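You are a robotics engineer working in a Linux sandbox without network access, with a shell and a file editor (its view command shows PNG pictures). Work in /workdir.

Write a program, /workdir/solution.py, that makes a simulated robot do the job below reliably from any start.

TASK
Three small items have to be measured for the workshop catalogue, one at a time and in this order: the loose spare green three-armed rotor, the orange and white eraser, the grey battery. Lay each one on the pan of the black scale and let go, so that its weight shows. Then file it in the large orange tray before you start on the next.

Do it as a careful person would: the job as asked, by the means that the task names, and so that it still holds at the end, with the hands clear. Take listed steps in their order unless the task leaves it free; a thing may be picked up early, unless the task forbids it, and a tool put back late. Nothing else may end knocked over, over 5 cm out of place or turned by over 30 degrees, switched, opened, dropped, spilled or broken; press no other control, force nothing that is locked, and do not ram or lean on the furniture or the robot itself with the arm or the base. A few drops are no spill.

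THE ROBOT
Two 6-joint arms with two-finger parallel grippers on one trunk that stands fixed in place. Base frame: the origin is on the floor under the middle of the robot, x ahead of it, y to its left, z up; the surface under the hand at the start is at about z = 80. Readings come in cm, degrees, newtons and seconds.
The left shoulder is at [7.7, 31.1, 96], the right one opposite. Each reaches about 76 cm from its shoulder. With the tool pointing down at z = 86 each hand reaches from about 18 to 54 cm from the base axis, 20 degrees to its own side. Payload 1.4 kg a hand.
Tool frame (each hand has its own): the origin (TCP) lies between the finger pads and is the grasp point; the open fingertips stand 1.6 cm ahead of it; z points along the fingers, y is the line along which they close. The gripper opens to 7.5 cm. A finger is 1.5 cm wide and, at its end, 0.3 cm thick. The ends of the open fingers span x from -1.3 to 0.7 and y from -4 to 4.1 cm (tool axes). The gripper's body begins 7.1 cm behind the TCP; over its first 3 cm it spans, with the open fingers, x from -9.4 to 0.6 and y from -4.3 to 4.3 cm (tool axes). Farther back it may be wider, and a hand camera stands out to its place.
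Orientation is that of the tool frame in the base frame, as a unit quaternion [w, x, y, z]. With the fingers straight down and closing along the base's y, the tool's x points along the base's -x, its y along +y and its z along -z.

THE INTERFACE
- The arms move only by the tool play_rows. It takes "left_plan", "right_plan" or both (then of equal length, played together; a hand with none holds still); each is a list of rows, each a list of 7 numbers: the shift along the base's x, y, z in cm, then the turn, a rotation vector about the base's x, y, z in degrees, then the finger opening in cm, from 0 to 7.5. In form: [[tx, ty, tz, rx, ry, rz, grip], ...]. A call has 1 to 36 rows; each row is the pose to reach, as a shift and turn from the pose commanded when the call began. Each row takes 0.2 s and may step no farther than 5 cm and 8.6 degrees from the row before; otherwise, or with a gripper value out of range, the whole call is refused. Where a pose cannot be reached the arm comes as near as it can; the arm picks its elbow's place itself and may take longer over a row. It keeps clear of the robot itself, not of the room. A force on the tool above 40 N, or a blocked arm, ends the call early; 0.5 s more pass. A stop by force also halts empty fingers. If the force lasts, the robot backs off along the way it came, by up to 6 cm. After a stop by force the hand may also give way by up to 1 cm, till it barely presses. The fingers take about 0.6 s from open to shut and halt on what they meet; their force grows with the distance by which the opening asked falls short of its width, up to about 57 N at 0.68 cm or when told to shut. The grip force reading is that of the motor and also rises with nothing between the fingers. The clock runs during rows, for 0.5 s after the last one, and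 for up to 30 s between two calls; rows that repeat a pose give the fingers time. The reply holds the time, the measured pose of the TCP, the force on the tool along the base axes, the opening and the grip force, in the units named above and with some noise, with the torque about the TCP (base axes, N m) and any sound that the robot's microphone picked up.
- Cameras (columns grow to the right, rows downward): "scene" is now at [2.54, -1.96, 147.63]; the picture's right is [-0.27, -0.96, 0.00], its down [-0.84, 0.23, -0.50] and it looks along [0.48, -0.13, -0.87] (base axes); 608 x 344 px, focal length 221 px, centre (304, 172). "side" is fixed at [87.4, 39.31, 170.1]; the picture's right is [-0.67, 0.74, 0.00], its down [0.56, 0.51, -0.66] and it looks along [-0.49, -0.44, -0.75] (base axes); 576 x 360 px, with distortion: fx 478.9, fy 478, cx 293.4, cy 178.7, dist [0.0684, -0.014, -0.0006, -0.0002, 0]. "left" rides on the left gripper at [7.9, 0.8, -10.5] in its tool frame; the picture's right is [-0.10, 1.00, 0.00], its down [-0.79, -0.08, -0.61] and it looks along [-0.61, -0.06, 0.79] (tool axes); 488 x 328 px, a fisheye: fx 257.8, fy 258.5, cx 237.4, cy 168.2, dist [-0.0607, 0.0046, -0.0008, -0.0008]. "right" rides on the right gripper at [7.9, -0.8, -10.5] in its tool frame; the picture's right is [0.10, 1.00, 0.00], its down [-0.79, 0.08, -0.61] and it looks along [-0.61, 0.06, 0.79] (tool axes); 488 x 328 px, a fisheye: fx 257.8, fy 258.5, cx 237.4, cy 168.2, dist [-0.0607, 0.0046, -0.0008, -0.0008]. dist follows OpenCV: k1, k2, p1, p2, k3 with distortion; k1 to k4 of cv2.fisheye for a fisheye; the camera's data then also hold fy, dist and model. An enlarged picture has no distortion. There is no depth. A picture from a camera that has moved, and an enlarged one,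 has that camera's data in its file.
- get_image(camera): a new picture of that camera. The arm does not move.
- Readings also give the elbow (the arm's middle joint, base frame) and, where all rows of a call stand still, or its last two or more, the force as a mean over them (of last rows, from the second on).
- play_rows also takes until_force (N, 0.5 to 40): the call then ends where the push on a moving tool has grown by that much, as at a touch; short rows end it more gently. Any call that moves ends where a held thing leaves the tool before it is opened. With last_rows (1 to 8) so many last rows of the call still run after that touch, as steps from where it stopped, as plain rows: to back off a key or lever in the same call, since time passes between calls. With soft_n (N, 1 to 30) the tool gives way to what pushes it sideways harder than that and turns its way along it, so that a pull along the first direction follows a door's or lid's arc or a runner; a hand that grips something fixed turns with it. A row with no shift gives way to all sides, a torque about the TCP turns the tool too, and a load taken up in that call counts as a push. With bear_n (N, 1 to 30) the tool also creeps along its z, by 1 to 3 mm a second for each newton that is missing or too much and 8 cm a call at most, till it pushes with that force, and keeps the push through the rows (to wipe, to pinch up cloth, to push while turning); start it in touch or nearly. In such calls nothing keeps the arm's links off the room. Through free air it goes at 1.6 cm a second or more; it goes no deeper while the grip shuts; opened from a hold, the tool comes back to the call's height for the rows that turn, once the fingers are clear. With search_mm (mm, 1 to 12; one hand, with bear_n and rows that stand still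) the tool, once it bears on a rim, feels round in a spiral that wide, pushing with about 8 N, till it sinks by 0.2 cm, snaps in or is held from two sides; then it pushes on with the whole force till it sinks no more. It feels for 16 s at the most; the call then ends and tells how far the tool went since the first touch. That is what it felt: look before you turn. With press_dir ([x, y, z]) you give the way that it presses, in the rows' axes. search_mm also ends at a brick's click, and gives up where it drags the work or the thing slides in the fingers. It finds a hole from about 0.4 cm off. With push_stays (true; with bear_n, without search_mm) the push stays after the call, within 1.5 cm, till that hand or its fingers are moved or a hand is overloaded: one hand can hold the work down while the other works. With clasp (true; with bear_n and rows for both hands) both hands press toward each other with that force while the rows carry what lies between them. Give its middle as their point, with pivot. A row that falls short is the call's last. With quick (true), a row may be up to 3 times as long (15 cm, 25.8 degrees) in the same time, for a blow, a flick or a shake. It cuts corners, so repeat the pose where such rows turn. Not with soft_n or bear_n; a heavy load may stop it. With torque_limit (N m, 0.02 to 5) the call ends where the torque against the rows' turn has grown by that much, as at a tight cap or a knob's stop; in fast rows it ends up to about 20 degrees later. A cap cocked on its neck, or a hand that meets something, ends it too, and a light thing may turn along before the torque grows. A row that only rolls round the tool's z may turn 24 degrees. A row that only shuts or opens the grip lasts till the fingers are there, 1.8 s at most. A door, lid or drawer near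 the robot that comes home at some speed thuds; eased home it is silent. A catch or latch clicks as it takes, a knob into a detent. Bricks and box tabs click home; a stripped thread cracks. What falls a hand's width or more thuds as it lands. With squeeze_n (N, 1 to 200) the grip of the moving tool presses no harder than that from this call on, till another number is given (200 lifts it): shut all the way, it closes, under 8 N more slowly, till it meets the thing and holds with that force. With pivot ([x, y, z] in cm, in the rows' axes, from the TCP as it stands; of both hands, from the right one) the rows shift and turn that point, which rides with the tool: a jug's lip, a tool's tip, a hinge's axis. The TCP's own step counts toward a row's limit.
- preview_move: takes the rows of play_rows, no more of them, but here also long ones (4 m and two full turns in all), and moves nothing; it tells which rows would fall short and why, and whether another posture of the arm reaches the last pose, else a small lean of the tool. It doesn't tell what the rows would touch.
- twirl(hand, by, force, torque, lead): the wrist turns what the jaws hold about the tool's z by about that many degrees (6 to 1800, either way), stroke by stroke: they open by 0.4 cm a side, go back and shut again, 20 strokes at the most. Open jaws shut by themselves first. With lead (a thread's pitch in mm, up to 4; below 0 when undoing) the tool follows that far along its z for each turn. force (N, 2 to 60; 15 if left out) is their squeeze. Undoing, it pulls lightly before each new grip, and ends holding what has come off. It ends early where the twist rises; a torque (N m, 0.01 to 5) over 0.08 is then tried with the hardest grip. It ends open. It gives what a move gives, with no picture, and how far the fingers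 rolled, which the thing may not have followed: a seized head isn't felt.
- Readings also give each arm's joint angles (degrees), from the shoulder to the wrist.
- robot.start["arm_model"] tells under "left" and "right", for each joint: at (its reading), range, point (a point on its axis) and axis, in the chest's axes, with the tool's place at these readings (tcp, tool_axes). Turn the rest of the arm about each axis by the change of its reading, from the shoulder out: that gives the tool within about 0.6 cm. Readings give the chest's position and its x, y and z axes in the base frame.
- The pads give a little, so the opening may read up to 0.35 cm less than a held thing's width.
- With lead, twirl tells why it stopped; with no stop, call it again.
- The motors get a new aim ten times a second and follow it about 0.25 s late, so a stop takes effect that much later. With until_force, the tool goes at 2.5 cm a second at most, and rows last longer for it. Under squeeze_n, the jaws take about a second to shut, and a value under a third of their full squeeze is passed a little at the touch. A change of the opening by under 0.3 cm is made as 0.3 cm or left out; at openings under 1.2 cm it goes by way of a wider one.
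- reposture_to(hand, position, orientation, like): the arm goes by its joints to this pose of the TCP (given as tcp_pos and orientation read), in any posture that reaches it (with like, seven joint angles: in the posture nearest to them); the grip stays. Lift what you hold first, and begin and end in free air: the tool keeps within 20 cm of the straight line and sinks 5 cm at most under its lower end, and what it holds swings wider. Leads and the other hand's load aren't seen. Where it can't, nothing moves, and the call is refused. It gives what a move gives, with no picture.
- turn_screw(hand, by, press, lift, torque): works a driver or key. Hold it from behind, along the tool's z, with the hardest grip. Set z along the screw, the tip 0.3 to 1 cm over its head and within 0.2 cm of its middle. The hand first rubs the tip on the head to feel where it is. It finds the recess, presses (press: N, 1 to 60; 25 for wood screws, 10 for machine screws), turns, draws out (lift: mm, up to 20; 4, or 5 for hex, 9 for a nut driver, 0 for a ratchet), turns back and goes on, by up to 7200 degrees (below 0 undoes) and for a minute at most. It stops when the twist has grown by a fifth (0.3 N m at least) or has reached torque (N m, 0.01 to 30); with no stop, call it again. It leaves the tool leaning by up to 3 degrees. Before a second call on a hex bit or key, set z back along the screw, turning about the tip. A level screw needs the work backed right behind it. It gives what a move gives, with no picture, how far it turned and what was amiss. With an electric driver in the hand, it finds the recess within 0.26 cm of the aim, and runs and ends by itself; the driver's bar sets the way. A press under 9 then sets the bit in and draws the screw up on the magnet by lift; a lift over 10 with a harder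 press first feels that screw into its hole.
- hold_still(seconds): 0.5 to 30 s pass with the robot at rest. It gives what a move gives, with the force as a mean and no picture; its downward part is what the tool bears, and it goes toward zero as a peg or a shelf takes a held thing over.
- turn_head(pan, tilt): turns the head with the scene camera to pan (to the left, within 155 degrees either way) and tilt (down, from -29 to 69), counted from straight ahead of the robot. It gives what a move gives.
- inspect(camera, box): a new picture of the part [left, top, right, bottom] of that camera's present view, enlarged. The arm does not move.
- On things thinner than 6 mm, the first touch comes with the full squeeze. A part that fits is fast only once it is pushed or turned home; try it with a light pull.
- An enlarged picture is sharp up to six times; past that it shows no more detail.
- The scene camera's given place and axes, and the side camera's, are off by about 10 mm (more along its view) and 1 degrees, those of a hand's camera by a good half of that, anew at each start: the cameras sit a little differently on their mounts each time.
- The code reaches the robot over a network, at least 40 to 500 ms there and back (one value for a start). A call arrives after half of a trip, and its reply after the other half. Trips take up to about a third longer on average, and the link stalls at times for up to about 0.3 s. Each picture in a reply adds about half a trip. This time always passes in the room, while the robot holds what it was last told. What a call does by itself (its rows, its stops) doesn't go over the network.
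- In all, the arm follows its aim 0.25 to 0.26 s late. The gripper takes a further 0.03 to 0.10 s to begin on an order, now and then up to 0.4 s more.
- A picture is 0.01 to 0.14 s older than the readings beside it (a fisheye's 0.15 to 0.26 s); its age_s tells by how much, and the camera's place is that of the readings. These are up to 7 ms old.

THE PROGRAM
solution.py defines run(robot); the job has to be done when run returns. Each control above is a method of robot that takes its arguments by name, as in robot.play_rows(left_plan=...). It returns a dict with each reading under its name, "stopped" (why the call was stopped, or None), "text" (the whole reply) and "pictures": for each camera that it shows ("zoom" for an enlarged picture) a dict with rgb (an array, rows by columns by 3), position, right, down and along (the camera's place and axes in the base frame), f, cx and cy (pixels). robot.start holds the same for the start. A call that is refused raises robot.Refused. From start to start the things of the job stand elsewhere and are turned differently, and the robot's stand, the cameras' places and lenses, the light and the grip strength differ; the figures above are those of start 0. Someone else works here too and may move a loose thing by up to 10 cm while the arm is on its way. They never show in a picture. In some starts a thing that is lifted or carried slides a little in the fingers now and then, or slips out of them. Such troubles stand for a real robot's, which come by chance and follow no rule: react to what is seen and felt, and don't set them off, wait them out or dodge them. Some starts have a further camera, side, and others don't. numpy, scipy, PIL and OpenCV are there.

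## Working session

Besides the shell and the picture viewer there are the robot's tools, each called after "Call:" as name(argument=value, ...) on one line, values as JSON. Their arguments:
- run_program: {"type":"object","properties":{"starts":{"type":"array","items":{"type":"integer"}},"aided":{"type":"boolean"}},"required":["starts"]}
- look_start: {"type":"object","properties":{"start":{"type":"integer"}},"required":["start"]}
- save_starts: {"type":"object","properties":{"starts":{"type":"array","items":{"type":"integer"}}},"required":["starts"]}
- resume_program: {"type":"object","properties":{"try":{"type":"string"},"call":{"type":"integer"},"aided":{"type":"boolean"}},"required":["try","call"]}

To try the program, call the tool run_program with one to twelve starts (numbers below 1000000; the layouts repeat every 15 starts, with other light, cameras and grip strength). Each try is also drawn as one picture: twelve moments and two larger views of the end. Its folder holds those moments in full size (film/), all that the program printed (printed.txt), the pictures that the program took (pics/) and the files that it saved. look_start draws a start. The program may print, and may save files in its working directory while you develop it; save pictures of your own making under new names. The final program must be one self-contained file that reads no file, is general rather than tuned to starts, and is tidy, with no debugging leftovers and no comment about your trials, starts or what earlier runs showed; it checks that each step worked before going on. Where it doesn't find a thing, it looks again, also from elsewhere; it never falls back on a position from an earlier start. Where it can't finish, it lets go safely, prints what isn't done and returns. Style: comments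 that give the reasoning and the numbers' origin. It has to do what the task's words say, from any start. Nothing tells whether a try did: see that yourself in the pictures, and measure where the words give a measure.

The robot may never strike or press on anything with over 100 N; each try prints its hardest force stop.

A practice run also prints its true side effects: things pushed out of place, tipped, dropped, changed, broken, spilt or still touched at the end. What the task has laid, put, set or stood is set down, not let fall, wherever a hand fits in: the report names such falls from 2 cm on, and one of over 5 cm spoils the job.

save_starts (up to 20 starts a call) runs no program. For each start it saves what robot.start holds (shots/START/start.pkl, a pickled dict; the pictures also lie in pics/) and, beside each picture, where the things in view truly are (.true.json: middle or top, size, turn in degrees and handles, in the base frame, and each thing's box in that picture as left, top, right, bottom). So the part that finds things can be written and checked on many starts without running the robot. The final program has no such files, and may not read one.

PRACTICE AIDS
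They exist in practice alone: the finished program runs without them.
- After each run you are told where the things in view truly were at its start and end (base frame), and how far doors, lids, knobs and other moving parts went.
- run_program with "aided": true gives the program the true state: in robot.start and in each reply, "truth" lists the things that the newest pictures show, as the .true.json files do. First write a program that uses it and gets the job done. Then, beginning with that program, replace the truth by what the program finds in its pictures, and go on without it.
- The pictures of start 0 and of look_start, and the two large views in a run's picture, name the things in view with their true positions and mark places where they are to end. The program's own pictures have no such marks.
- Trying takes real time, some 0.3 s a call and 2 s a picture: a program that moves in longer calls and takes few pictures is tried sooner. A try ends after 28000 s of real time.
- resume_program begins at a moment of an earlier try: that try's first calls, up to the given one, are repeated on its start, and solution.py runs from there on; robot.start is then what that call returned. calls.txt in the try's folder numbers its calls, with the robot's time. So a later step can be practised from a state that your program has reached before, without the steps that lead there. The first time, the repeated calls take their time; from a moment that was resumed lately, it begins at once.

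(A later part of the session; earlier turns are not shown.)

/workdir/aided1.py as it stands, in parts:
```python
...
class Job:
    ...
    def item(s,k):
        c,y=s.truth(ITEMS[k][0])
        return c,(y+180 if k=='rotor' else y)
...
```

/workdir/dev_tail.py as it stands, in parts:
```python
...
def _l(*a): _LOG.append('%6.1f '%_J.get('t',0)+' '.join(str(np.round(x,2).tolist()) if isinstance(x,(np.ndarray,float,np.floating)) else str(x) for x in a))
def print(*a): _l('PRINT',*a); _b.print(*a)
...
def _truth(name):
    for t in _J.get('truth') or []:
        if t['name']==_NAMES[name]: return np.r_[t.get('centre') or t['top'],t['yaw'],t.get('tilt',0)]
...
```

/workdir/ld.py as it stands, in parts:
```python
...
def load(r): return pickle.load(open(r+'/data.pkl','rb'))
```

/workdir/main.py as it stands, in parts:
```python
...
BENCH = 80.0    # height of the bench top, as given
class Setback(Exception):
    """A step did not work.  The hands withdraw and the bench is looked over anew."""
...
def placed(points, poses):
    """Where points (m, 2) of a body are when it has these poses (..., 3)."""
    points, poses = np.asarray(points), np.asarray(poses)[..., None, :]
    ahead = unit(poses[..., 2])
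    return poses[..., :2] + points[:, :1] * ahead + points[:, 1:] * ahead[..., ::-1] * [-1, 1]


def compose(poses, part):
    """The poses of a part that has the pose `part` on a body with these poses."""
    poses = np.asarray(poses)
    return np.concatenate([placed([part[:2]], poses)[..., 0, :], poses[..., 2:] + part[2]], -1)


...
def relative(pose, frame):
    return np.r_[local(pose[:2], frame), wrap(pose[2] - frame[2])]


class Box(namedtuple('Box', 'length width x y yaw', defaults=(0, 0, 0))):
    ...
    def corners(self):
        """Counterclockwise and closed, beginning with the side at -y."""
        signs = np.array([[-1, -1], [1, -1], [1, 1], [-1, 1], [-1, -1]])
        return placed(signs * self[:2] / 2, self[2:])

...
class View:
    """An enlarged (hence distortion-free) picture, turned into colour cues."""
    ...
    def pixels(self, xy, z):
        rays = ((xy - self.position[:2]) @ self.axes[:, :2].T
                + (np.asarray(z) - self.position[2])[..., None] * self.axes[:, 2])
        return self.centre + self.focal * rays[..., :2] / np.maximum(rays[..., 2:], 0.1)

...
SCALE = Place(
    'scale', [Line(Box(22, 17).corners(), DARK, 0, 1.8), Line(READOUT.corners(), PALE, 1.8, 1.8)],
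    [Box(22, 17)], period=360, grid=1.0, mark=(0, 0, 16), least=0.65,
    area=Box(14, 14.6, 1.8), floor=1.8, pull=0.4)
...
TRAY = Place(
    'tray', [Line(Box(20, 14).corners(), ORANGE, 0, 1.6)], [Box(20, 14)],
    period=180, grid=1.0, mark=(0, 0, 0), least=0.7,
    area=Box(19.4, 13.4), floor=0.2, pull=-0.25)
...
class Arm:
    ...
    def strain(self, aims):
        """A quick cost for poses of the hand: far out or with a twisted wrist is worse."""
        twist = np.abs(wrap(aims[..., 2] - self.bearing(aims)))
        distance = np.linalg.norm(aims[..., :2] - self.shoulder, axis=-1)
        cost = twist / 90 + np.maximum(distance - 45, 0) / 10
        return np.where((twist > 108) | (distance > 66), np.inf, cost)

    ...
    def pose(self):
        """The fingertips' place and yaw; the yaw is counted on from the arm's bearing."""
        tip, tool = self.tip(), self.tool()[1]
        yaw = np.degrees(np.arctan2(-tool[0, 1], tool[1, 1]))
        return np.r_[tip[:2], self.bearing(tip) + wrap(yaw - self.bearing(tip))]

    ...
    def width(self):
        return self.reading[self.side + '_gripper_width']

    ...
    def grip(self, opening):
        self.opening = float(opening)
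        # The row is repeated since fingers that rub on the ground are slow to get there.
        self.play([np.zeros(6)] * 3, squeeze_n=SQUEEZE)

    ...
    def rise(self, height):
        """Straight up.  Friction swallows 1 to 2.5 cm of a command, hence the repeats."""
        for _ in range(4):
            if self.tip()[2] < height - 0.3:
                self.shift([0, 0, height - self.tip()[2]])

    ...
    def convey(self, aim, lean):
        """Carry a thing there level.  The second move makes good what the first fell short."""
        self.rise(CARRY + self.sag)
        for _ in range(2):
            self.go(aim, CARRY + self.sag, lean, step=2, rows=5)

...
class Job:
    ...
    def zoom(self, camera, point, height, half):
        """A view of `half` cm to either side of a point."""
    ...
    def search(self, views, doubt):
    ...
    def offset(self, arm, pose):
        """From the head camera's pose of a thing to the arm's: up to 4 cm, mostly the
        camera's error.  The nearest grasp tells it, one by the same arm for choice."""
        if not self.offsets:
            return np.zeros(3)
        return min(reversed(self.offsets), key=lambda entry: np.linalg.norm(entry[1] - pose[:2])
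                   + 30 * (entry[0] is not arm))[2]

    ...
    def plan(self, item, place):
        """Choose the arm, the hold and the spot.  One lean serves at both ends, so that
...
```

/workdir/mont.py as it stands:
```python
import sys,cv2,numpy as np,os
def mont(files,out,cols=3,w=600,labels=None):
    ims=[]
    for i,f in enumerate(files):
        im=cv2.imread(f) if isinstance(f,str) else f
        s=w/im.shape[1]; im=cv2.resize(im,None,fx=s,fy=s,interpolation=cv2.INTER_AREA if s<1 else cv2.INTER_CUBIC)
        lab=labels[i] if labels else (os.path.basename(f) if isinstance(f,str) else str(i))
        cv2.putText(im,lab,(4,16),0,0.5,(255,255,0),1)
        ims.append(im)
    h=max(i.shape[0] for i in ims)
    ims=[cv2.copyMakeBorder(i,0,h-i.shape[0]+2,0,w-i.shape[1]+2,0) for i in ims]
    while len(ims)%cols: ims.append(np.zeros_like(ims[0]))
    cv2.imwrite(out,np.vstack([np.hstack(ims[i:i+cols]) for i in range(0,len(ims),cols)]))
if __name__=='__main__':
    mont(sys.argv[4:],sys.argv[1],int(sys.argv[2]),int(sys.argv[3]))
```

```bash
cd /workdir && cp main.py main_v2.py && cat > edge_tail.py <<'EOF'

# ======== development: things fall on the scale's edge or the tray's rim
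_E=dict(left=dict(rotor=1,eraser=3,battery=2))
_lay=Job.lay
def _lay3(s,item,plan,place):
    if 'rng' not in _E: _E['rng']=np.random.default_rng(int(abs(s.robot.start['right_tcp_pos'][0]*1000)))
    g=_E['rng']; arm=plan.arm
    if _E['left'][item.name]==0 or (place is SCALE and _E.get(item.name)): return _lay(s,item,plan,place)
    _E['left'][item.name]-=1; _E[item.name]=1
    which=SCALE if place is SCALE or g.random()<.5 else TRAY
    box=which.solids[0]; P=s.poses[which]; best=None
    c=box.corners(); a=s.poses[item][:2]; b=plan.spot[:2]
    for p,q in zip(c[:-1],c[1:]):
        for sh in np.linspace(.25,.75,7):
            n=(q-p)[::-1]*[1,-1]/np.linalg.norm(q-p); loc=p+sh*(q-p)+n*g.uniform(-.1,.5)*(1 if which is SCALE else g.choice([-1,1]))
            w=placed([loc],P)[0]; d=np.linalg.norm(w-a)+np.linalg.norm(w-b)+g.uniform(0,2)
            if w[0]<30 or which is SCALE and (abs(n[0])>.5 or (n[1]>0)!=(place is SCALE)): continue
            for turn in (0,180):
                yaw=P[2]+np.degrees(np.arctan2(*(q-p)[::-1]))+turn+g.uniform(-12,12)
                aim=compose(np.r_[w,yaw],plan.hold); k=d+3*arm.strain(aim)
                if (best is None or k<best[0]) and np.isfinite(k): best=k,aim,loc
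    if best is None: return _lay(s,item,plan,place)
    _,aim,loc=best; aim=aim+s.offset(arm,aim); arm.convey(aim,plan.lean)
    s.zoom('scene',aim,BENCH,34); ti=_truth(item.name); tp=_truth(which.name)
    if ti is not None and tp is not None:
        T=np.r_[tp[:2],P[2]]
        if which is SCALE: T=compose(T,[-1.8,0,0])
        err=placed([loc],T)[0]-ti[:2]; aim=arm.pose()+np.r_[err*1.1,0]; arm.convey(aim,plan.lean)
    arm.grip(arm.width()+1.5); arm.rise(BENCH+7); arm.grip(0)
    s.known[item]=compose(arm.pose()-s.offset(arm,arm.pose()),relative(np.zeros(3),np.array(plan.hold)))
    _l('DROP',item.name,which.name,loc); raise Setback('simulated drop')
Job.lay=_lay3
EOF
cat main.py dev_tail.py edge_tail.py > solution.py; python3 -c "import solution"; cat > dr.py <<'EOF'
import sys,glob,re
for f in sorted(glob.glob('runs/%s_*/log.txt'%sys.argv[1])):
    print('==',f); name=None
    for l in open(f):
        if 'DROP' in l: name=l.split()[2]; print(l.rstrip())
        elif name and ' search ' in l: print('      ',re.search(r"'%s': [\d.]+"%name,l)[0],end=' ')
        elif name and l.split()[1]==name: print(re.sub(r'vs known \[.*?\]','',l[6:].strip())); name=None
        elif 'PRINT' in l and 'simulated' not in l: print(l.rstrip()[:120])
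EOF
```

```text
(no output)
```

Call:
run_program(starts=[1000,1003,1006,1009], aided=true)

```text
start 1000: the program ran to its end; ended at 893 s after 695 calls; force stops 0; side effects: none; picture: runs/015_start1000/film.png
truly, at the start (base frame, cm): spare printed rotor without magnets middle [49.7, 27.2, 80.5], turned -68.0 degrees; bench scale pan top [42.3, 4.7, 81.8], turned -90.0 degrees; orange block tray top [48.5, -30.2, 80.2], turned -102.0 degrees; eraser middle [34.3, 20.0, 80.6], turned -102.0 degrees; grey battery middle [35.2, 36.5, 80.5], turned -96.0 degrees; bench scale tare button middle [31.9, -0.8, 81.9], slid to -0.0 (shut 0.0, open 0.2); bench scale middle [40.5, 4.7, 80.9], turned -90.0 degrees; orange battery middle [57.7, 32.0, 80.7], turned -86.0 degrees; yellow battery tray middle [59.5, 29.7, 80.5], turned -84.0 degrees; orange battery middle [60.8, 32.0, 80.7], turned -98.0 degrees; pencil middle [52.8, 49.5, 80.4], turned -85.0 degrees; green ball middle [58.8, 17.7, 81.1], turned -90.0 degrees; blue ball middle [59.3, 15.2, 81.1], turned -90.0 degrees; orange block tray middle [48.5, -30.2, 80.8], turned -102.0 degrees; wooden ball dish middle [60.5, 16.7, 81.1], turned -90.0 degrees; silver ball middle [61.4, 18.1, 81.1], turned -90.0 degrees
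truly, at the end (base frame, cm): spare printed rotor without magnets middle [43.0, -32.4, 80.7], turned 47.0 degrees; bench scale pan top [42.3, 4.6, 81.8], turned -90.0 degrees; orange block tray top [48.5, -30.2, 80.2], turned -102.0 degrees; eraser middle [49.8, -24.9, 80.8], turned 2.0 degrees; grey battery middle [47.9, -34.6, 80.7], turned -178.0 degrees; pencil middle [52.8, 49.5, 80.4], turned -85.0 degrees; orange block tray middle [48.5, -30.2, 80.8], turned -102.0 degrees; catch tile middle [65.0, -49.0, 88.6], turned -90.0 degrees; riser block middle [65.0, -49.0, 87.6], turned -30.0 degrees; riser block middle [65.0, -49.0, 86.6], turned -90.0 degrees; riser block middle [65.0, -49.0, 85.6], turned -90.0 degrees; orange battery middle [57.7, 32.0, 80.7], turned -86.0 degrees; riser block middle [65.0, -49.0, 84.6], turned -90.0 degrees; red release key middle [63.1, -62.1, 83.3], slid to -0.0 (shut 0.0, open 0.5); riser block middle [65.0, -49.0, 83.6], turned -30.0 degrees; riser block middle [65.0, -49.0, 82.6], turned -30.0 degrees
truly, parts that move: bench scale tare button slides from 0 (shut) to 2 (open) mm: -0 at the start, -0 to -0 on the way, -0 at the end; yellow release key slides from 0 (shut) to 5 (open) mm: -0 at the start, -0 to -0 on the way, -0 at the end; red release key slides from 0 (shut) to 5 (open) mm: -0 at the start, -0 to -0 on the way, -0 at the end; test key slides from 0 (shut) to 3 (open) mm: -0 at the start, -0 to -0 on the way, -0 at the end; green lever turns from 0 (shut) to 360 (open) degrees: -0 at the start, -0 to -0 on the way, -0 at the end
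Looking again: simulated drop.
Looking again: the rotor is not where it was expected.
Looking again: simulated drop.
Looking again: the eraser was not gripped.
Looking again: the eraser was not gripped.
Looking again: the eraser was not gripped.
Looking again: the eraser was not gripped.
Looking again: simulated drop.
Looking again: simulated drop.
Looking again: the eraser is not where it was expected.
Looking again: simulated drop.
Looking again: simulated drop.
All three items are weighed and filed.

start 1003: the program ran to its end; ended at 959 s after 534 calls; force stops 0; side effects: none; picture: runs/015_start1003/film.png
truly, at the start (base frame, cm): spare printed rotor without magnets middle [47.2, 20.2, 80.5], turned 97.0 degrees; bench scale pan top [39.5, 0.0, 81.8], turned -90.0 degrees; orange block tray top [44.5, -27.9, 80.2], turned 92.0 degrees; eraser middle [34.6, 14.8, 80.6], turned -123.0 degrees; grey battery middle [33.2, 25.7, 80.5], turned -54.0 degrees; bench scale tare button middle [29.1, -5.5, 81.9], slid to -0.0 (shut 0.0, open 0.2); bench scale middle [37.7, 0.0, 80.9], turned -90.0 degrees; orange block tray middle [44.5, -27.9, 80.8], turned 92.0 degrees; pencil middle [52.8, 49.5, 80.4], turned -85.0 degrees; blue ball middle [56.5, 10.5, 81.1], turned -90.0 degrees; yellow release key middle [63.6, -6.1, 83.8], slid to -0.0 (shut 0.0, open 0.5); green ball middle [56.0, 13.0, 81.1], turned -90.0 degrees; wooden ball dish middle [57.7, 12.0, 81.1], turned -90.0 degrees; red ball middle [59.1, 10.7, 81.1], turned -90.0 degrees; start tile middle [65.0, -7.0, 82.5], turned -90.0 degrees; silver ball middle [58.6, 13.4, 81.1], turned -90.0 degrees
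truly, at the end (base frame, cm): spare printed rotor without magnets middle [40.4, -31.7, 80.7], turned 60.0 degrees; bench scale pan top [39.5, 0.0, 81.8], turned -90.0 degrees; orange block tray top [44.5, -27.9, 80.2], turned 92.0 degrees; eraser middle [44.0, -22.5, 80.8], turned -180.0 degrees; grey battery middle [45.3, -27.2, 80.7], turned 0.0 degrees; pencil middle [52.8, 49.5, 80.4], turned -85.0 degrees; orange block tray middle [44.5, -27.9, 80.8], turned 92.0 degrees; catch tile middle [65.0, -49.0, 88.6], turned -90.0 degrees; riser block middle [65.0, -49.0, 87.6], turned -30.0 degrees; riser block middle [65.0, -49.0, 86.6], turned -90.0 degrees; riser block middle [65.0, -49.0, 85.6], turned -90.0 degrees; orange battery middle [54.8, 27.3, 80.7], turned -86.0 degrees; red release key middle [63.2, -62.1, 83.3], slid to -0.0 (shut 0.0, open 0.5); riser block middle [65.0, -49.0, 84.6], turned -90.0 degrees; riser block middle [65.0, -49.0, 83.6], turned -30.0 degrees; riser block middle [65.0, -49.0, 82.6], turned -30.0 degrees
truly, parts that move: bench scale tare button slides from 0 (shut) to 2 (open) mm: -0 at the start, -0 to -0 on the way, -0 at the end; yellow release key slides from 0 (shut) to 5 (open) mm: -0 at the start, -0 to -0 on the way, -0 at the end; red release key slides from 0 (shut) to 5 (open) mm: -0 at the start, -0 to -0 on the way, -0 at the end; test key slides from 0 (shut) to 3 (open) mm: -0 at the start, -0 to -0 on the way, -0 at the end; green lever turns from 0 (shut) to 360 (open) degrees: -0 at the start, -0 to -0 on the way, -0 at the end
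Looking again: simulated drop.
Looking again: the rotor is gone from under the hand.
Looking again: simulated drop.
Looking again: the eraser was not gripped.
Looking again: simulated drop.
Looking again: simulated drop.
Looking again: simulated drop.
Looking again: simulated drop.
All three items are weighed and filed.

start 1006: the program ran to its end; ended at 1265 s after 657 calls; force stops 0; side effects: eraser tipped; eraser was let fall 4 cm into its place; grey battery was let fall 4 cm into its place; picture: runs/015_start1006/film.png
truly, at the start (base frame, cm): spare printed rotor without magnets middle [50.5, 24.5, 80.5], turned -8.0 degrees; bench scale pan top [47.3, -6.0, 81.8], turned -90.0 degrees; orange block tray top [50.0, -28.5, 80.2], turned 159.0 degrees; eraser middle [53.3, 12.5, 80.6], turned 143.0 degrees; grey battery middle [35.9, 14.3, 80.5], turned 79.0 degrees; bench scale tare button middle [36.9, -11.5, 81.9], slid to -0.0 (shut 0.0, open 0.2); bench scale middle [45.5, -6.0, 80.9], turned -90.0 degrees; pencil middle [57.8, 49.5, 80.4], turned -85.0 degrees; orange block tray middle [50.0, -28.5, 80.8], turned 159.0 degrees
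truly, at the end (base frame, cm): spare printed rotor without magnets middle [53.2, -30.6, 80.7], turned -123.0 degrees; bench scale pan top [47.3, -6.0, 81.8], turned -90.0 degrees; orange block tray top [50.0, -28.5, 80.2], turned 159.0 degrees; eraser middle [53.2, -26.5, 81.2], turned 168.0 degrees; grey battery middle [49.2, -14.0, 80.5], turned 0.0 degrees; pencil middle [57.8, 49.5, 80.4], turned -85.0 degrees; orange block tray middle [50.0, -28.5, 80.8], turned 159.0 degrees; bench scale tare button middle [36.9, -11.5, 81.9], slid to -0.0 (shut 0.0, open 0.2)
truly, parts that move: bench scale tare button slides from 0 (shut) to 2 (open) mm: -0 at the start, -0 to -0 on the way, -0 at the end; test key slides from 0 (shut) to 3 (open) mm: -0 at the start, -0 to -0 on the way, -0 at the end; yellow release key slides from 0 (shut) to 5 (open) mm: -0 at the start, -0 to -0 on the way, -0 at the end; green lever turns from 0 (shut) to 360 (open) degrees: -0 at the start, -0 to -0 on the way, -0 at the end
Looking again: simulated drop.
Looking again: simulated drop.
Looking again: simulated drop.
Looking again: the eraser is not where it was expected.
Looking again: simulated drop.
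Looking again: simulated drop.
Looking again: simulated drop.
Looking again: cannot find the battery.
Looking again: cannot find the battery.
Looking again: cannot find the battery.
Looking again: cannot find the battery.
Looking again: cannot find the battery.
Looking again: cannot find the battery.
Looking again: cannot find the battery.
Looking again: cannot find the battery.
Looking again: cannot find the battery.
Looking again: cannot find the battery.
Looking again: cannot find the battery.
Looking again: cannot find the battery.
Looking again: cannot find the battery.
Not done: the battery is weighed, but not seen in the tray.

start 1009: the program ran to its end; ended at 1425 s after 621 calls; force stops 0; side effects: eraser tipped; eraser was let fall 4 cm into its place; picture: runs/015_start1009/film.png
truly, at the start (base frame, cm): spare printed rotor without magnets middle [44.4, 24.1, 80.5], turned 6.0 degrees; bench scale pan top [42.3, 4.0, 81.8], turned -90.0 degrees; orange block tray top [46.5, -27.4, 80.2], turned 32.0 degrees; eraser middle [33.5, 28.0, 80.6], turned -102.0 degrees; grey battery middle [30.9, 36.3, 80.5], turned 34.0 degrees; bench scale tare button middle [31.9, -1.5, 81.9], slid to -0.0 (shut 0.0, open 0.2); bench scale middle [40.5, 4.0, 80.9], turned -90.0 degrees; orange battery middle [57.7, 31.3, 80.7], turned -86.0 degrees; green ball middle [58.8, 17.0, 81.1], turned -90.0 degrees; yellow battery tray middle [59.5, 29.0, 80.5], turned -84.0 degrees; blue ball middle [59.3, 14.5, 81.1], turned -90.0 degrees; orange block tray middle [46.5, -27.4, 80.8], turned 32.0 degrees; orange battery middle [60.8, 31.3, 80.7], turned -98.0 degrees; wooden ball dish middle [60.5, 16.0, 81.1], turned -90.0 degrees; red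 ball middle [61.9, 14.7, 81.1], turned -90.0 degrees; pencil middle [52.8, 49.5, 80.4], turned -85.0 degrees
truly, at the end (base frame, cm): spare printed rotor without magnets middle [38.5, -28.5, 80.7], turned 174.0 degrees; bench scale pan top [42.3, 4.0, 81.8], turned -90.0 degrees; orange block tray top [44.4, -27.4, 80.2], turned 32.0 degrees; eraser middle [46.0, -19.2, 81.3], turned -148.0 degrees; grey battery middle [30.9, 36.3, 80.5], turned 34.0 degrees; pencil middle [52.8, 49.5, 80.4], turned -85.0 degrees; orange block tray middle [44.4, -27.4, 80.8], turned 32.0 degrees; catch tile middle [65.0, -49.0, 88.6], turned -90.0 degrees; riser block middle [65.0, -49.0, 87.6], turned -30.0 degrees; riser block middle [65.0, -49.0, 86.6], turned -90.0 degrees; riser block middle [65.0, -49.0, 85.6], turned -90.0 degrees; riser block middle [65.0, -49.0, 84.6], turned -90.0 degrees; red release key middle [63.1, -62.1, 83.3], slid to -0.0 (shut 0.0, open 0.5); orange battery middle [57.7, 31.3, 80.7], turned -86.0 degrees; riser block middle [65.0, -49.0, 83.6], turned -30.0 degrees; riser block middle [65.0, -49.0, 82.6], turned -30.0 degrees
truly, parts that move: bench scale tare button slides from 0 (shut) to 2 (open) mm: -0 at the start, -0 to -0 on the way, -0 at the end; yellow release key slides from 0 (shut) to 5 (open) mm: -0 at the start, -0 to -0 on the way, -0 at the end; red release key slides from 0 (shut) to 5 (open) mm: -0 at the start, -0 to -0 on the way, -0 at the end; test key slides from 0 (shut) to 3 (open) mm: -0 at the start, -0 to -0 on the way, -0 at the end; green lever turns from 0 (shut) to 360 (open) degrees: -0 at the start, -0 to -0 on the way, -0 at the end
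Looking again: simulated drop.
Looking again: the rotor is gone from under the hand.
Looking again: simulated drop.
Looking again: simulated drop.
Looking again: simulated drop.
Looking again: cannot find the eraser.
Looking again: cannot find the eraser.
Looking again: cannot find the eraser.
Looking again: cannot find the eraser.
Looking again: cannot find the eraser.
Looking again: cannot find the eraser.
Looking again: cannot find the eraser.
Looking again: cannot find the eraser.
Looking again: cannot find the eraser.
Looking again: cannot find the eraser.
Looking again: cannot find the eraser.
Looking again: cannot find the eraser.
Looking again: cannot find the eraser.
Looking again: cannot find the eraser.
Looking again: cannot find the eraser.
Looking again: cannot find the eraser.
Not done: the eraser is weighed, but not seen in the tray.
Not done: the battery is neither weighed nor filed.
```

```bash
cd /workdir && python3 dr.py 015
```

```text
== runs/015_start1000/log.txt
  65.2 DROP rotor scale [3.67, 8.96]
       'rotor': 1.06 rotor [45.79, 15.84, 80.29]  true [44.4, 16.3, 80.5, 20.0, 0.0]
 137.7 PRINT Looking again: the rotor is not where it was expected.
 260.4 DROP eraser scale [0.0, 9.0]
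       'eraser': 1.14 eraser [41.61, 13.89, 7.33]  true [41.0, 14.7, 80.6, 6.0, 0.0]
 305.7 PRINT Looking again: the eraser was not gripped.
 353.2 PRINT Looking again: the eraser was not gripped.
 400.4 PRINT Looking again: the eraser was not gripped.
 447.8 PRINT Looking again: the eraser was not gripped.
 559.4 DROP eraser scale [1.83, -8.65]
       'eraser': 0.97 eraser [43.25, -10.33, 12.75]  true [42.5, -9.7, 80.6, 13.0, 180.0]
 601.6 DROP eraser scale [3.67, -8.84]
       'eraser': 1.08 eraser [45.32, -8.42, 10.38]  true [44.6, -7.8, 80.6, 11.0, 0.0]
 618.3 PRINT Looking again: the eraser is not where it was expected.
 721.2 DROP battery scale [-3.67, 8.88]
       'battery': 1.12 battery [38.46, 20.04, 175.79]  true [37.7, 20.9, 80.5, 175.0, 169.0]
 830.0 DROP battery scale [-1.83, -8.51]
       'battery': 1.06 battery [32.96, -9.25, 112.94]  true [32.0, -8.6, 80.5, -64.0, 108.0]
 892.5 PRINT All three items are weighed and filed.
== runs/015_start1003/log.txt
  83.1 DROP rotor scale [5.5, 8.55]
       'rotor': 1.04 rotor [44.41, 10.35, -3.0]  true [43.3, 10.7, 81.5, 55.0, 20.0]
 182.9 PRINT Looking again: the rotor is gone from under the hand.
 337.0 DROP eraser scale [0.0, 8.43]
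       'eraser': 1.07 eraser [38.83, 9.68, 186.17]  true [38.4, 10.2, 80.6, -171.0, 0.0]
 402.4 PRINT Looking again: the eraser was not gripped.
 541.4 DROP eraser scale [3.67, -8.68]
       'eraser': 0.85 eraser [40.71, -13.68, 186.48]  true [40.8, -13.0, 80.6, -155.0, 180.0]
 601.6 DROP eraser tray [10.42, 2.33]
       'eraser': 0.99 eraser [42.23, -14.31, 214.93]  true [42.5, -14.2, 80.6, -144.0, 0.0]
 736.6 DROP battery scale [-1.83, 8.73]
       'battery': 1.06 battery [38.45, 11.02, 108.42]  true [38.1, 11.7, 80.5, -69.0, 73.0]
 878.9 DROP battery scale [1.83, -8.68]
       'battery': 1.0 battery [31.13, -21.45, 139.46]  true [31.4, -21.7, 80.5, -38.0, 89.0]
 956.3 PRINT All three items are weighed and filed.
== runs/015_start1006/log.txt
  71.0 DROP rotor scale [1.83, 8.99]
       'rotor': 1.18 rotor [47.98, 2.25, 5.91]  true [47.5, 2.9, 82.3, -54.0, 0.0]
 243.2 DROP eraser scale [1.83, 8.71]
       'eraser': 0.99 eraser [47.12, 6.92, 186.94]  true [47.2, 6.9, 80.6, -173.0, 180.0]
 351.2 DROP eraser tray [3.33, -7.1]
       'eraser': 1.12 eraser [49.9, -17.1, 164.91]  true [50.2, -16.9, 80.6, 166.0, 0.0]
 370.1 PRINT Looking again: the eraser is not where it was expected.
 419.4 DROP eraser tray [-1.67, -6.72]
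       'eraser': 0.89 eraser [53.41, -26.25, 188.49]  true [53.2, -26.5, 81.2, 168.0, 154.0]
 470.7 DROP battery scale [-5.5, 8.99]
       'battery': 1.12 battery [40.93, 13.77, 173.82]  true [40.8, 13.6, 80.5, -5.0, 58.0]
 579.1 DROP battery tray [5.0, -7.26]
       'battery': 0.71        'battery': 0.73        'battery': 0.75        'battery': 0.79        'battery': 0.86  630.3 PRINT Looking again: cannot find the battery.
       'battery': 0.74        'battery': 0.73        'battery': 0.75        'battery': 0.72        'battery': 0.86  684.6 PRINT Looking again: cannot find the battery.
       'battery': 0.73        'battery': 0.72        'battery': 0.76        'battery': 0.75        'battery': 0.89  737.9 PRINT Looking again: cannot find the battery.
       'battery': 0.73        'battery': 0.73        'battery': 0.76        'battery': 0.73        'battery': 0.85  791.6 PRINT Looking again: cannot find the battery.
       'battery': 0.73        'battery': 0.73        'battery': 0.76        'battery': 0.7        'battery': 0.92  845.1 PRINT Looking again: cannot find the battery.
       'battery': 0.74        'battery': 0.73        'battery': 0.75        'battery': 0.7        'battery': 0.89  898.5 PRINT Looking again: cannot find the battery.
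       'battery': 0.73        'battery': 0.73        'battery': 0.76        'battery': 0.74        'battery': 0.89  950.9 PRINT Looking again: cannot find the battery.
       'battery': 0.71        'battery': 0.72        'battery': 0.76        'battery': 0.74        'battery': 0.91 1004.1 PRINT Looking again: cannot find the battery.
       'battery': 0.73        'battery': 0.73        'battery': 0.76        'battery': 0.7        'battery': 0.85 1056.0 PRINT Looking again: cannot find the battery.
       'battery': 0.72        'battery': 0.73        'battery': 0.76        'battery': 0.7        'battery': 0.89 1109.3 PRINT Looking again: cannot find the battery.
       'battery': 0.72        'battery': 0.71        'battery': 0.76        'battery': 0.71        'battery': 0.88 1160.5 PRINT Looking again: cannot find the battery.
       'battery': 0.73        'battery': 0.73        'battery': 0.76        'battery': 0.72        'battery': 0.86 1212.3 PRINT Looking again: cannot find the battery.
       'battery': 0.71        'battery': 0.73        'battery': 0.76        'battery': 0.71        'battery': 0.89 1264.8 PRINT Looking again: cannot find the battery.
1264.8 PRINT Not done: the battery is weighed, but not seen in the tray.
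== runs/015_start1009/log.txt
  76.7 DROP rotor scale [3.67, 8.95]
       'rotor': 1.18 rotor [45.8, 10.92, 6.08]  true [44.4, 12.6, 82.3, -53.0, 0.0]
 162.3 PRINT Looking again: the rotor is gone from under the hand.
 294.3 DROP eraser scale [-3.67, 8.9]
       'eraser': 1.05 eraser [38.35, 14.03, 172.15]  true [37.4, 15.0, 80.6, 173.0, 180.0]
 413.5 DROP eraser tray [5.0, 7.2]
       'eraser': 1.0 eraser [48.55, -19.48, 202.41]  true [47.6, -18.7, 82.2, -158.0, 180.0]
 502.7 DROP eraser tray [5.0, 6.98]
       'eraser': 0.72        'eraser': 0.72        'eraser': 0.69        'eraser': 0.6        'eraser': 0.71  558.9 PRINT Looking again: cannot find the eraser.
       'eraser': 0.72        'eraser': 0.75        'eraser': 0.69        'eraser': 0.6        'eraser': 0.77  618.2 PRINT Looking again: cannot find the eraser.
       'eraser': 0.73        'eraser': 0.73        'eraser': 0.69        'eraser': 0.59        'eraser': 0.74  677.1 PRINT Looking again: cannot find the eraser.
       'eraser': 0.73        'eraser': 0.73        'eraser': 0.69        'eraser': 0.62        'eraser': 0.72  735.1 PRINT Looking again: cannot find the eraser.
       'eraser': 0.72        'eraser': 0.73        'eraser': 0.69        'eraser': 0.6        'eraser': 0.72  793.4 PRINT Looking again: cannot find the eraser.
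       'eraser': 0.73        'eraser': 0.73        'eraser': 0.69        'eraser': 0.6        'eraser': 0.75  851.7 PRINT Looking again: cannot find the eraser.
       'eraser': 0.73        'eraser': 0.73        'eraser': 0.69        'eraser': 0.61        'eraser': 0.71  910.5 PRINT Looking again: cannot find the eraser.
       'eraser': 0.75        'eraser': 0.73        'eraser': 0.69        'eraser': 0.61        'eraser': 0.75  967.5 PRINT Looking again: cannot find the eraser.
       'eraser': 0.73        'eraser': 0.73        'eraser': 0.69        'eraser': 0.62        'eraser': 0.74 1025.7 PRINT Looking again: cannot find the eraser.
       'eraser': 0.73        'eraser': 0.72        'eraser': 0.69        'eraser': 0.61        'eraser': 0.7 1082.3 PRINT Looking again: cannot find the eraser.
       'eraser': 0.73        'eraser': 0.72        'eraser': 0.66        'eraser': 0.61        'eraser': 0.75 1140.2 PRINT Looking again: cannot find the eraser.
       'eraser': 0.73        'eraser': 0.72        'eraser': 0.67        'eraser': 0.61        'eraser': 0.72 1198.0 PRINT Looking again: cannot find the eraser.
       'eraser': 0.72        'eraser': 0.72        'eraser': 0.69        'eraser': 0.61        'eraser': 0.73 1253.6 PRINT Looking again: cannot find the eraser.
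       'eraser': 0.72        'eraser': 0.73        'eraser': 0.69        'eraser': 0.6        'eraser': 0.71 1311.2 PRINT Looking again: cannot find the eraser.
       'eraser': 0.73        'eraser': 0.73        'eraser': 0.69        'eraser': 0.6        'eraser': 0.71 1367.3 PRINT Looking again: cannot find the eraser.
       'eraser': 0.73        'eraser': 0.73        'eraser': 0.66        'eraser': 0.61        'eraser': 0.73 1425.1 PRINT Looking again: cannot find the eraser.
1425.1 PRINT Not done: the eraser is weighed, but not seen in the tray.
1425.1 PRINT Not done: the battery is neither weighed nor filed.
```

```bash
cd /workdir && cp main.py solution.py && cat > t14.py <<'EOF'
import sys,pickle,numpy as np,cv2,main as M
from mont import mont
N=dict(rotor='spare printed rotor without magnets',eraser='eraser',battery='grey battery')
TH={t.name:t for t in M.ITEMS}
ims=[];lab=[]
for a in sys.argv[3:]:
    r,name,t0,t1=a.split(':'); d=pickle.load(open('runs/%s/data.pkl'%r,'rb')); tr=None
    for i,x in enumerate(d):
        for t in x['truth'] or []:
            if t['name']==N[name]: tr=t
        if not float(t0)<=x['t']<=float(t1) or tr is None: continue
        v=M.View(x['pic'],x.get('mount',(0,0))); c=np.array(tr['centre']); u=v.pixels(c[:2],c[2]); h,w=x['pic']['rgb'].shape[:2]
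        if not(0<u[0]<w and 0<u[1]<h): continue
        s=v.focal/((c-v.position)@v.axes[2]); im=x['pic']['rgb'][...,::-1].copy(); k=260/(18*s)
        A=np.array([[k,0,130-k*u[0]],[0,k,130-k*u[1]]]); im=cv2.warpAffine(im,A,(260,260),flags=cv2.INTER_CUBIC); L=''
        for f in x['fits']:
            if f['name']==name and f['pose'] is not None:
                L+=' %.2f d%.1f'%(f['score'],np.linalg.norm(f['pose'][:2]-c[:2]))
                for p in v.pixels(M.placed(TH[name].points,f['pose']),f['floor']+TH[name].high): q=A@np.r_[p,1]; cv2.circle(im,(int(q[0]),int(q[1])),1,(255,0,255),-1)
        ims.append(im); lab.append('%s #%d %s%s'%(r[-4:],i,x['cam'][:2],L))
mont(ims,'v/t.png',int(sys.argv[1]),int(sys.argv[2]),lab)
EOF
python3 t14.py 6 260 015_start1009:eraser:502:559 015_start1006:battery:579:631 015_start1000:eraser:260:306 015_start1006:eraser:420:430
```

```text
(no output)
```

View /workdir/v/t.png

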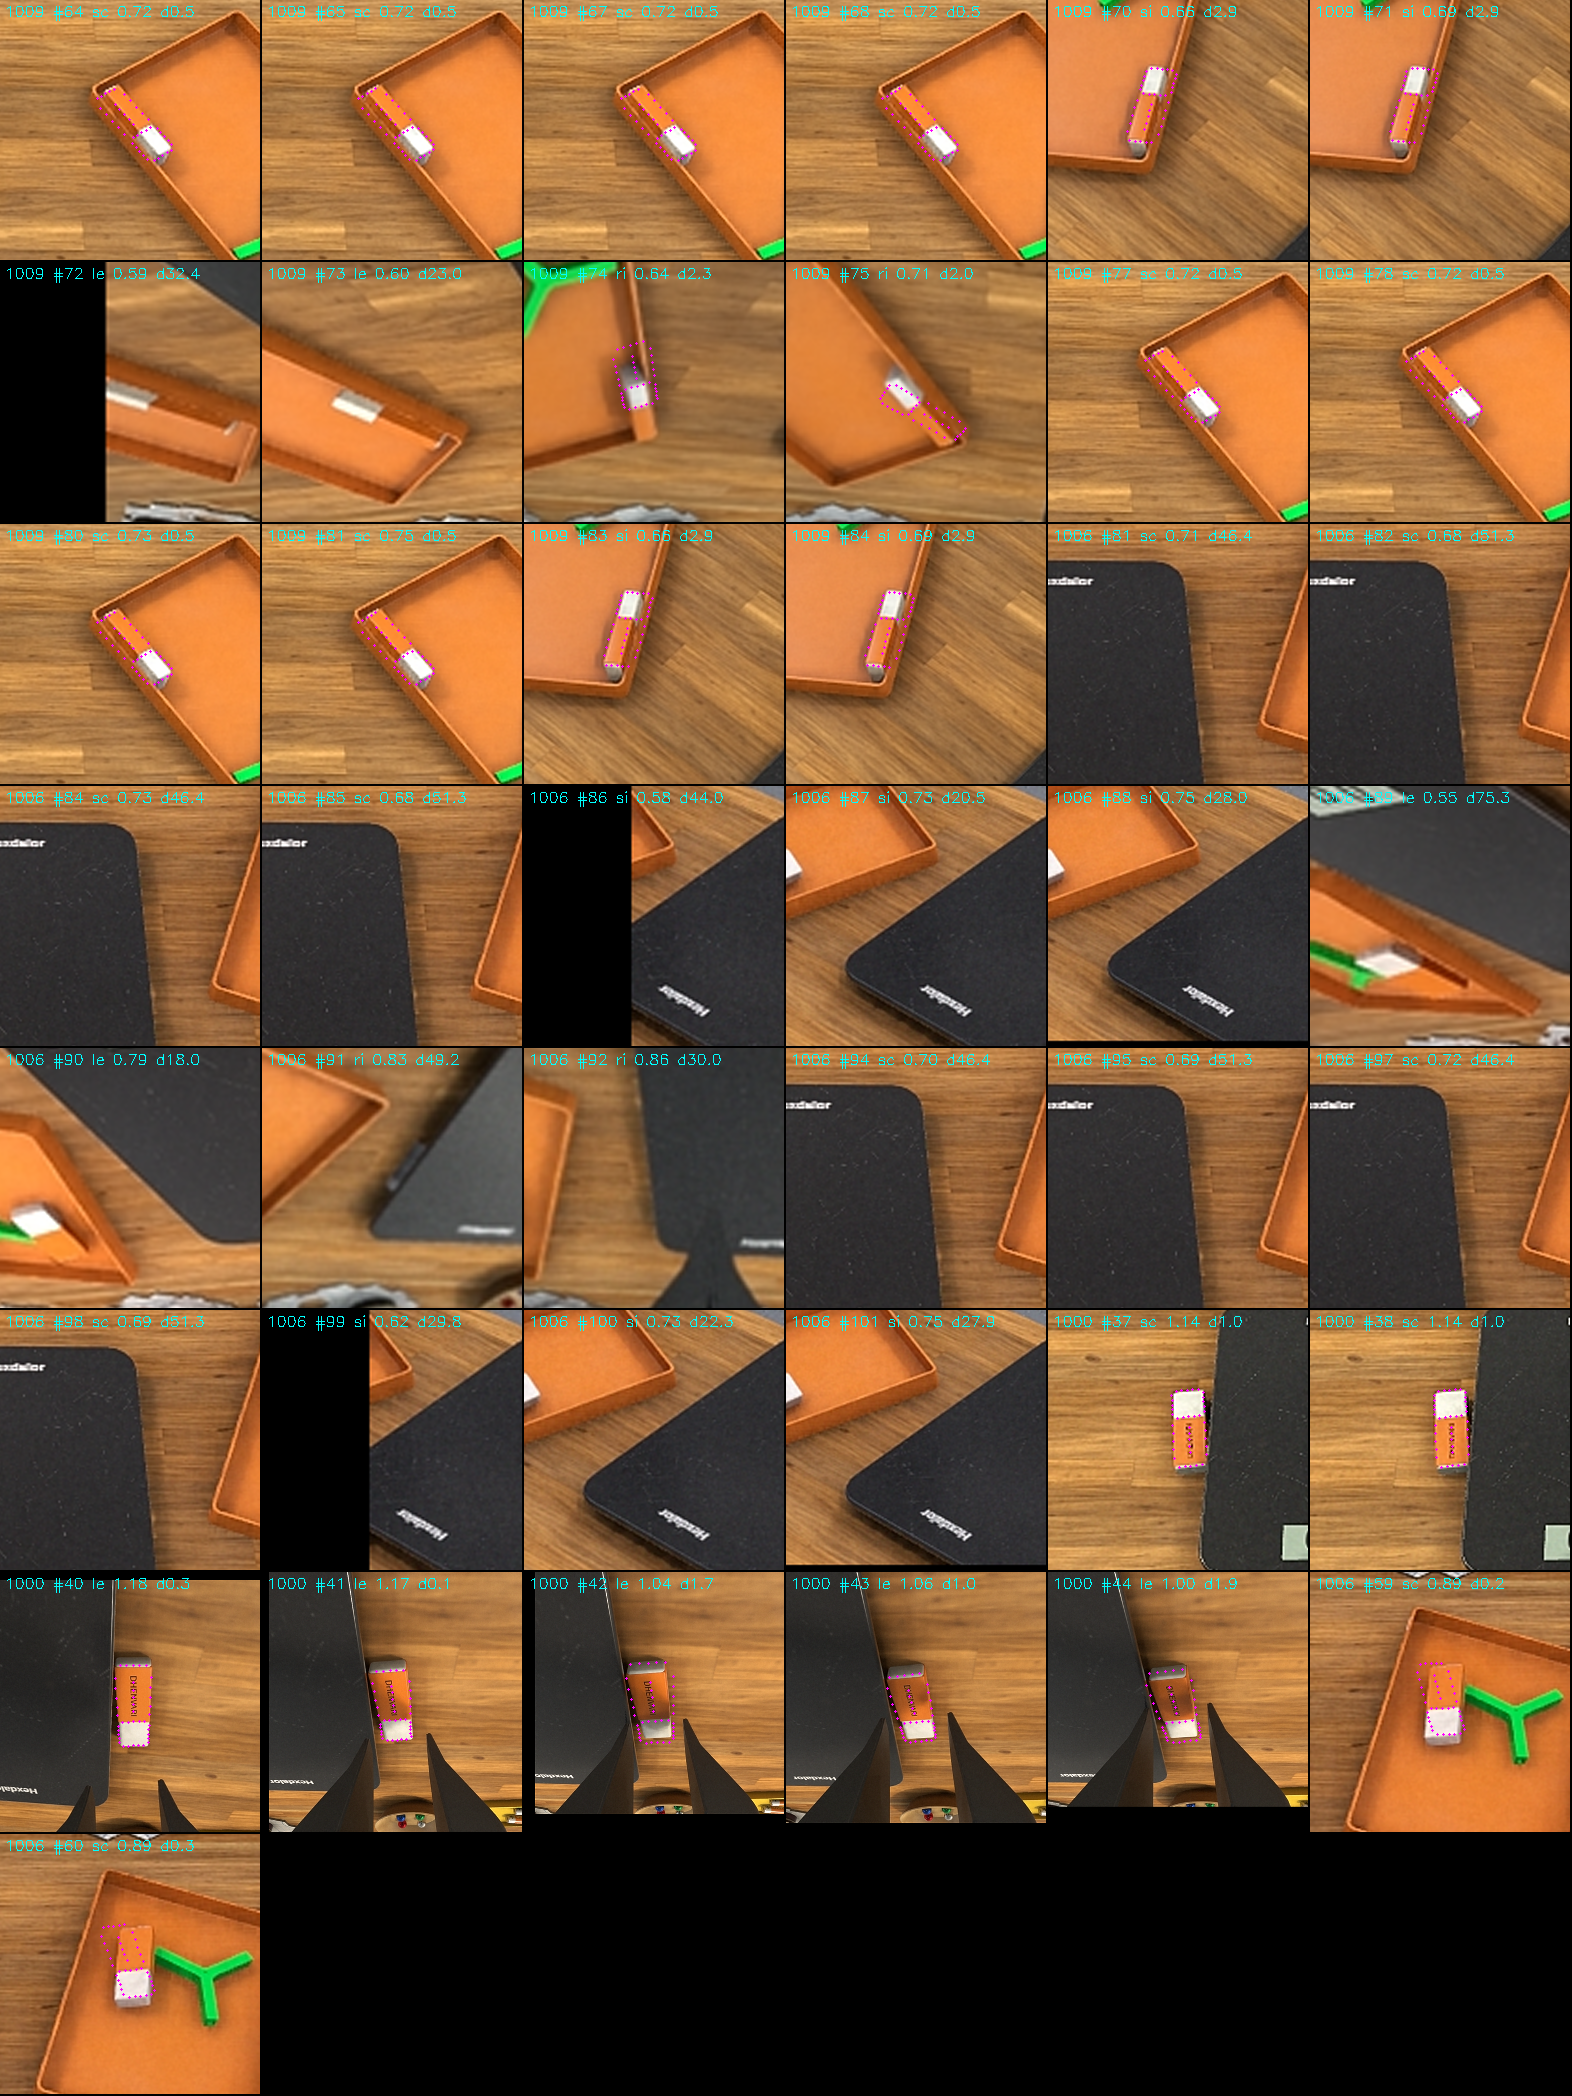

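```bash
cd /workdir && python3 - <<'EOF'
import pickle,numpy as np
for r in ('010_start32','012_start56'):
    T=pickle.load(open('runs/%s/trace.pkl'%r,'rb'))
    for i,(k,x) in enumerate(T):
        if x.get('stopped') and 'simulated' not in x['stopped']:
            print(r)
            for k,x in T[i-3:i+2]:
                s='left' if 'left_plan' in k else 'right'
                tr=[(t['centre'],t['yaw'],t.get('tilt')) for t in x.get('truth') or [] if t['name']=='eraser']
                print(' ',round(x['time'],1),len(k[s+'_plan']),np.round(k[s+'_plan'][-1],1).tolist(),x[s+'_tcp_pos'],'w',x[s+'_gripper_width'],'F',x[s+'_grip_force'],tr,(x.get('stopped') or '')[:25])
EOF
cat tr3.py | head -30; python3 tr3.py 2>&1 | tail -30
```

```text
010_start32
  338.4 2 [0.0, 0.0, 1.0, 0.0, 0.0, 0.0, 5.0] [37.34, -26.97, 81.76] w 5.01 F 0.1 [([36.8, -27.1, 80.6], 167.0, 0)] 
  341.5 3 [0.0, 0.0, 0.0, 0.0, 0.0, 0.0, 0.0] [37.31, -26.93, 81.76] w 2.13 F 23.7 [([36.9, -27.0, 80.6], 168.0, 0)] 
  343.0 4 [0.0, 0.0, 3.7, 0.0, 0.0, 0.0, 0.0] [36.82, -27.0, 84.7] w 2.21 F 0.4 [([36.4, -27.1, 82.2], 168.0, 13)] 
  344.2 2 [0.0, 0.0, 0.8, 0.0, 0.0, 0.0, 0.0] [36.88, -27.02, 84.87] w 0.0 F 0.1 [([36.6, -27.6, 80.6], 126.0, 0)] stopped in row 1 (right h
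  345.6 4 [0.0, 0.0, 3.7, 0.0, 0.0, 0.0, 0.0] [36.61, -26.99, 88.0] w 0.0 F 0.0 [([36.6, -27.6, 80.6], 126.0, 0)] 
012_start56
  383.3 3 [0.0, 0.0, 0.0, 0.0, 0.0, 0.0, 0.0] [39.16, 0.63, 83.91] w 2.14 F 22.3 [([39.6, -0.3, 82.4], -178.0, 0)] 
  384.6 3 [0.0, 0.0, 2.2, 0.0, 0.0, 0.0, 0.0] [38.71, 0.27, 84.88] w 2.14 F 22.4 [([39.2, -0.7, 83.3], -178.0, 2)] 
  385.7 2 [0.0, 0.0, 1.3, 0.0, 0.0, 0.0, 0.0] [38.82, 0.3, 86.06] w 2.14 F 22.3 [([39.3, -0.7, 84.4], -178.0, 2)] 
  387.7 5 [-1.2, -9.0, 0.1, 1.7, -0.4, -0.1, 0.0] [37.89, -6.81, 86.7] w 0.0 F 45.2 [([38.8, -4.3, 82.4], -170.0, 0)] stopped in row 5 (right h
  388.8 2 [0.0, 0.0, 1.8, 0.0, 0.0, 0.0, 0.0] [37.76, -7.03, 87.83] w 0.0 F 45.3 [([38.8, -4.3, 82.4], -170.0, 0)] 
# motion of the held item relative to the hand
import sys,glob,pickle,numpy as np,main as M
from scipy.spatial.transform import Rotation as R
N={'spare printed rotor without magnets':.5,'eraser':.6,'grey battery':.5}
for f in sorted(sum([glob.glob('runs/%s_*/trace.pkl'%a) for a in sys.argv[1:]],[])):
    T=pickle.load(open(f,'rb')); prev=None
    for k,r in T:
        s='left' if 'left_plan' in k else 'right'; row=np.array(k[s+'_plan'][-1])
        if row[6]==0 and r[s+'_gripper_width']>.3:
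            w,x,y,z=r[s+'_orientation']; tip=np.array(r[s+'_tcp_pos'])+R.from_quat([x,y,z,w]).as_matrix()@M.TIP
            c=[(np.linalg.norm(np.array(t['centre'])-tip),t) for t in r.get('truth') or [] if t['name'] in N]
            if not c: continue
            d,t=min(c,key=lambda a:a[0])
            if d>6: continue
            cur=(t['centre'][2]-tip[2],t.get('tilt',0) if 'batt' not in t['name'] else 0,r[s+'_gripper_width'])
            if prev and (abs(cur[0]-prev[0])>.45 or abs(cur[1]-prev[1])>6 or abs(cur[2]-prev[2])>.09): print(f.split('/')[1],r['time'],t['name'][:8],np.round(prev,2),'->',np.round(cur,2),'row',row[:3].round(1))
            prev=cur
        else: prev=None
```

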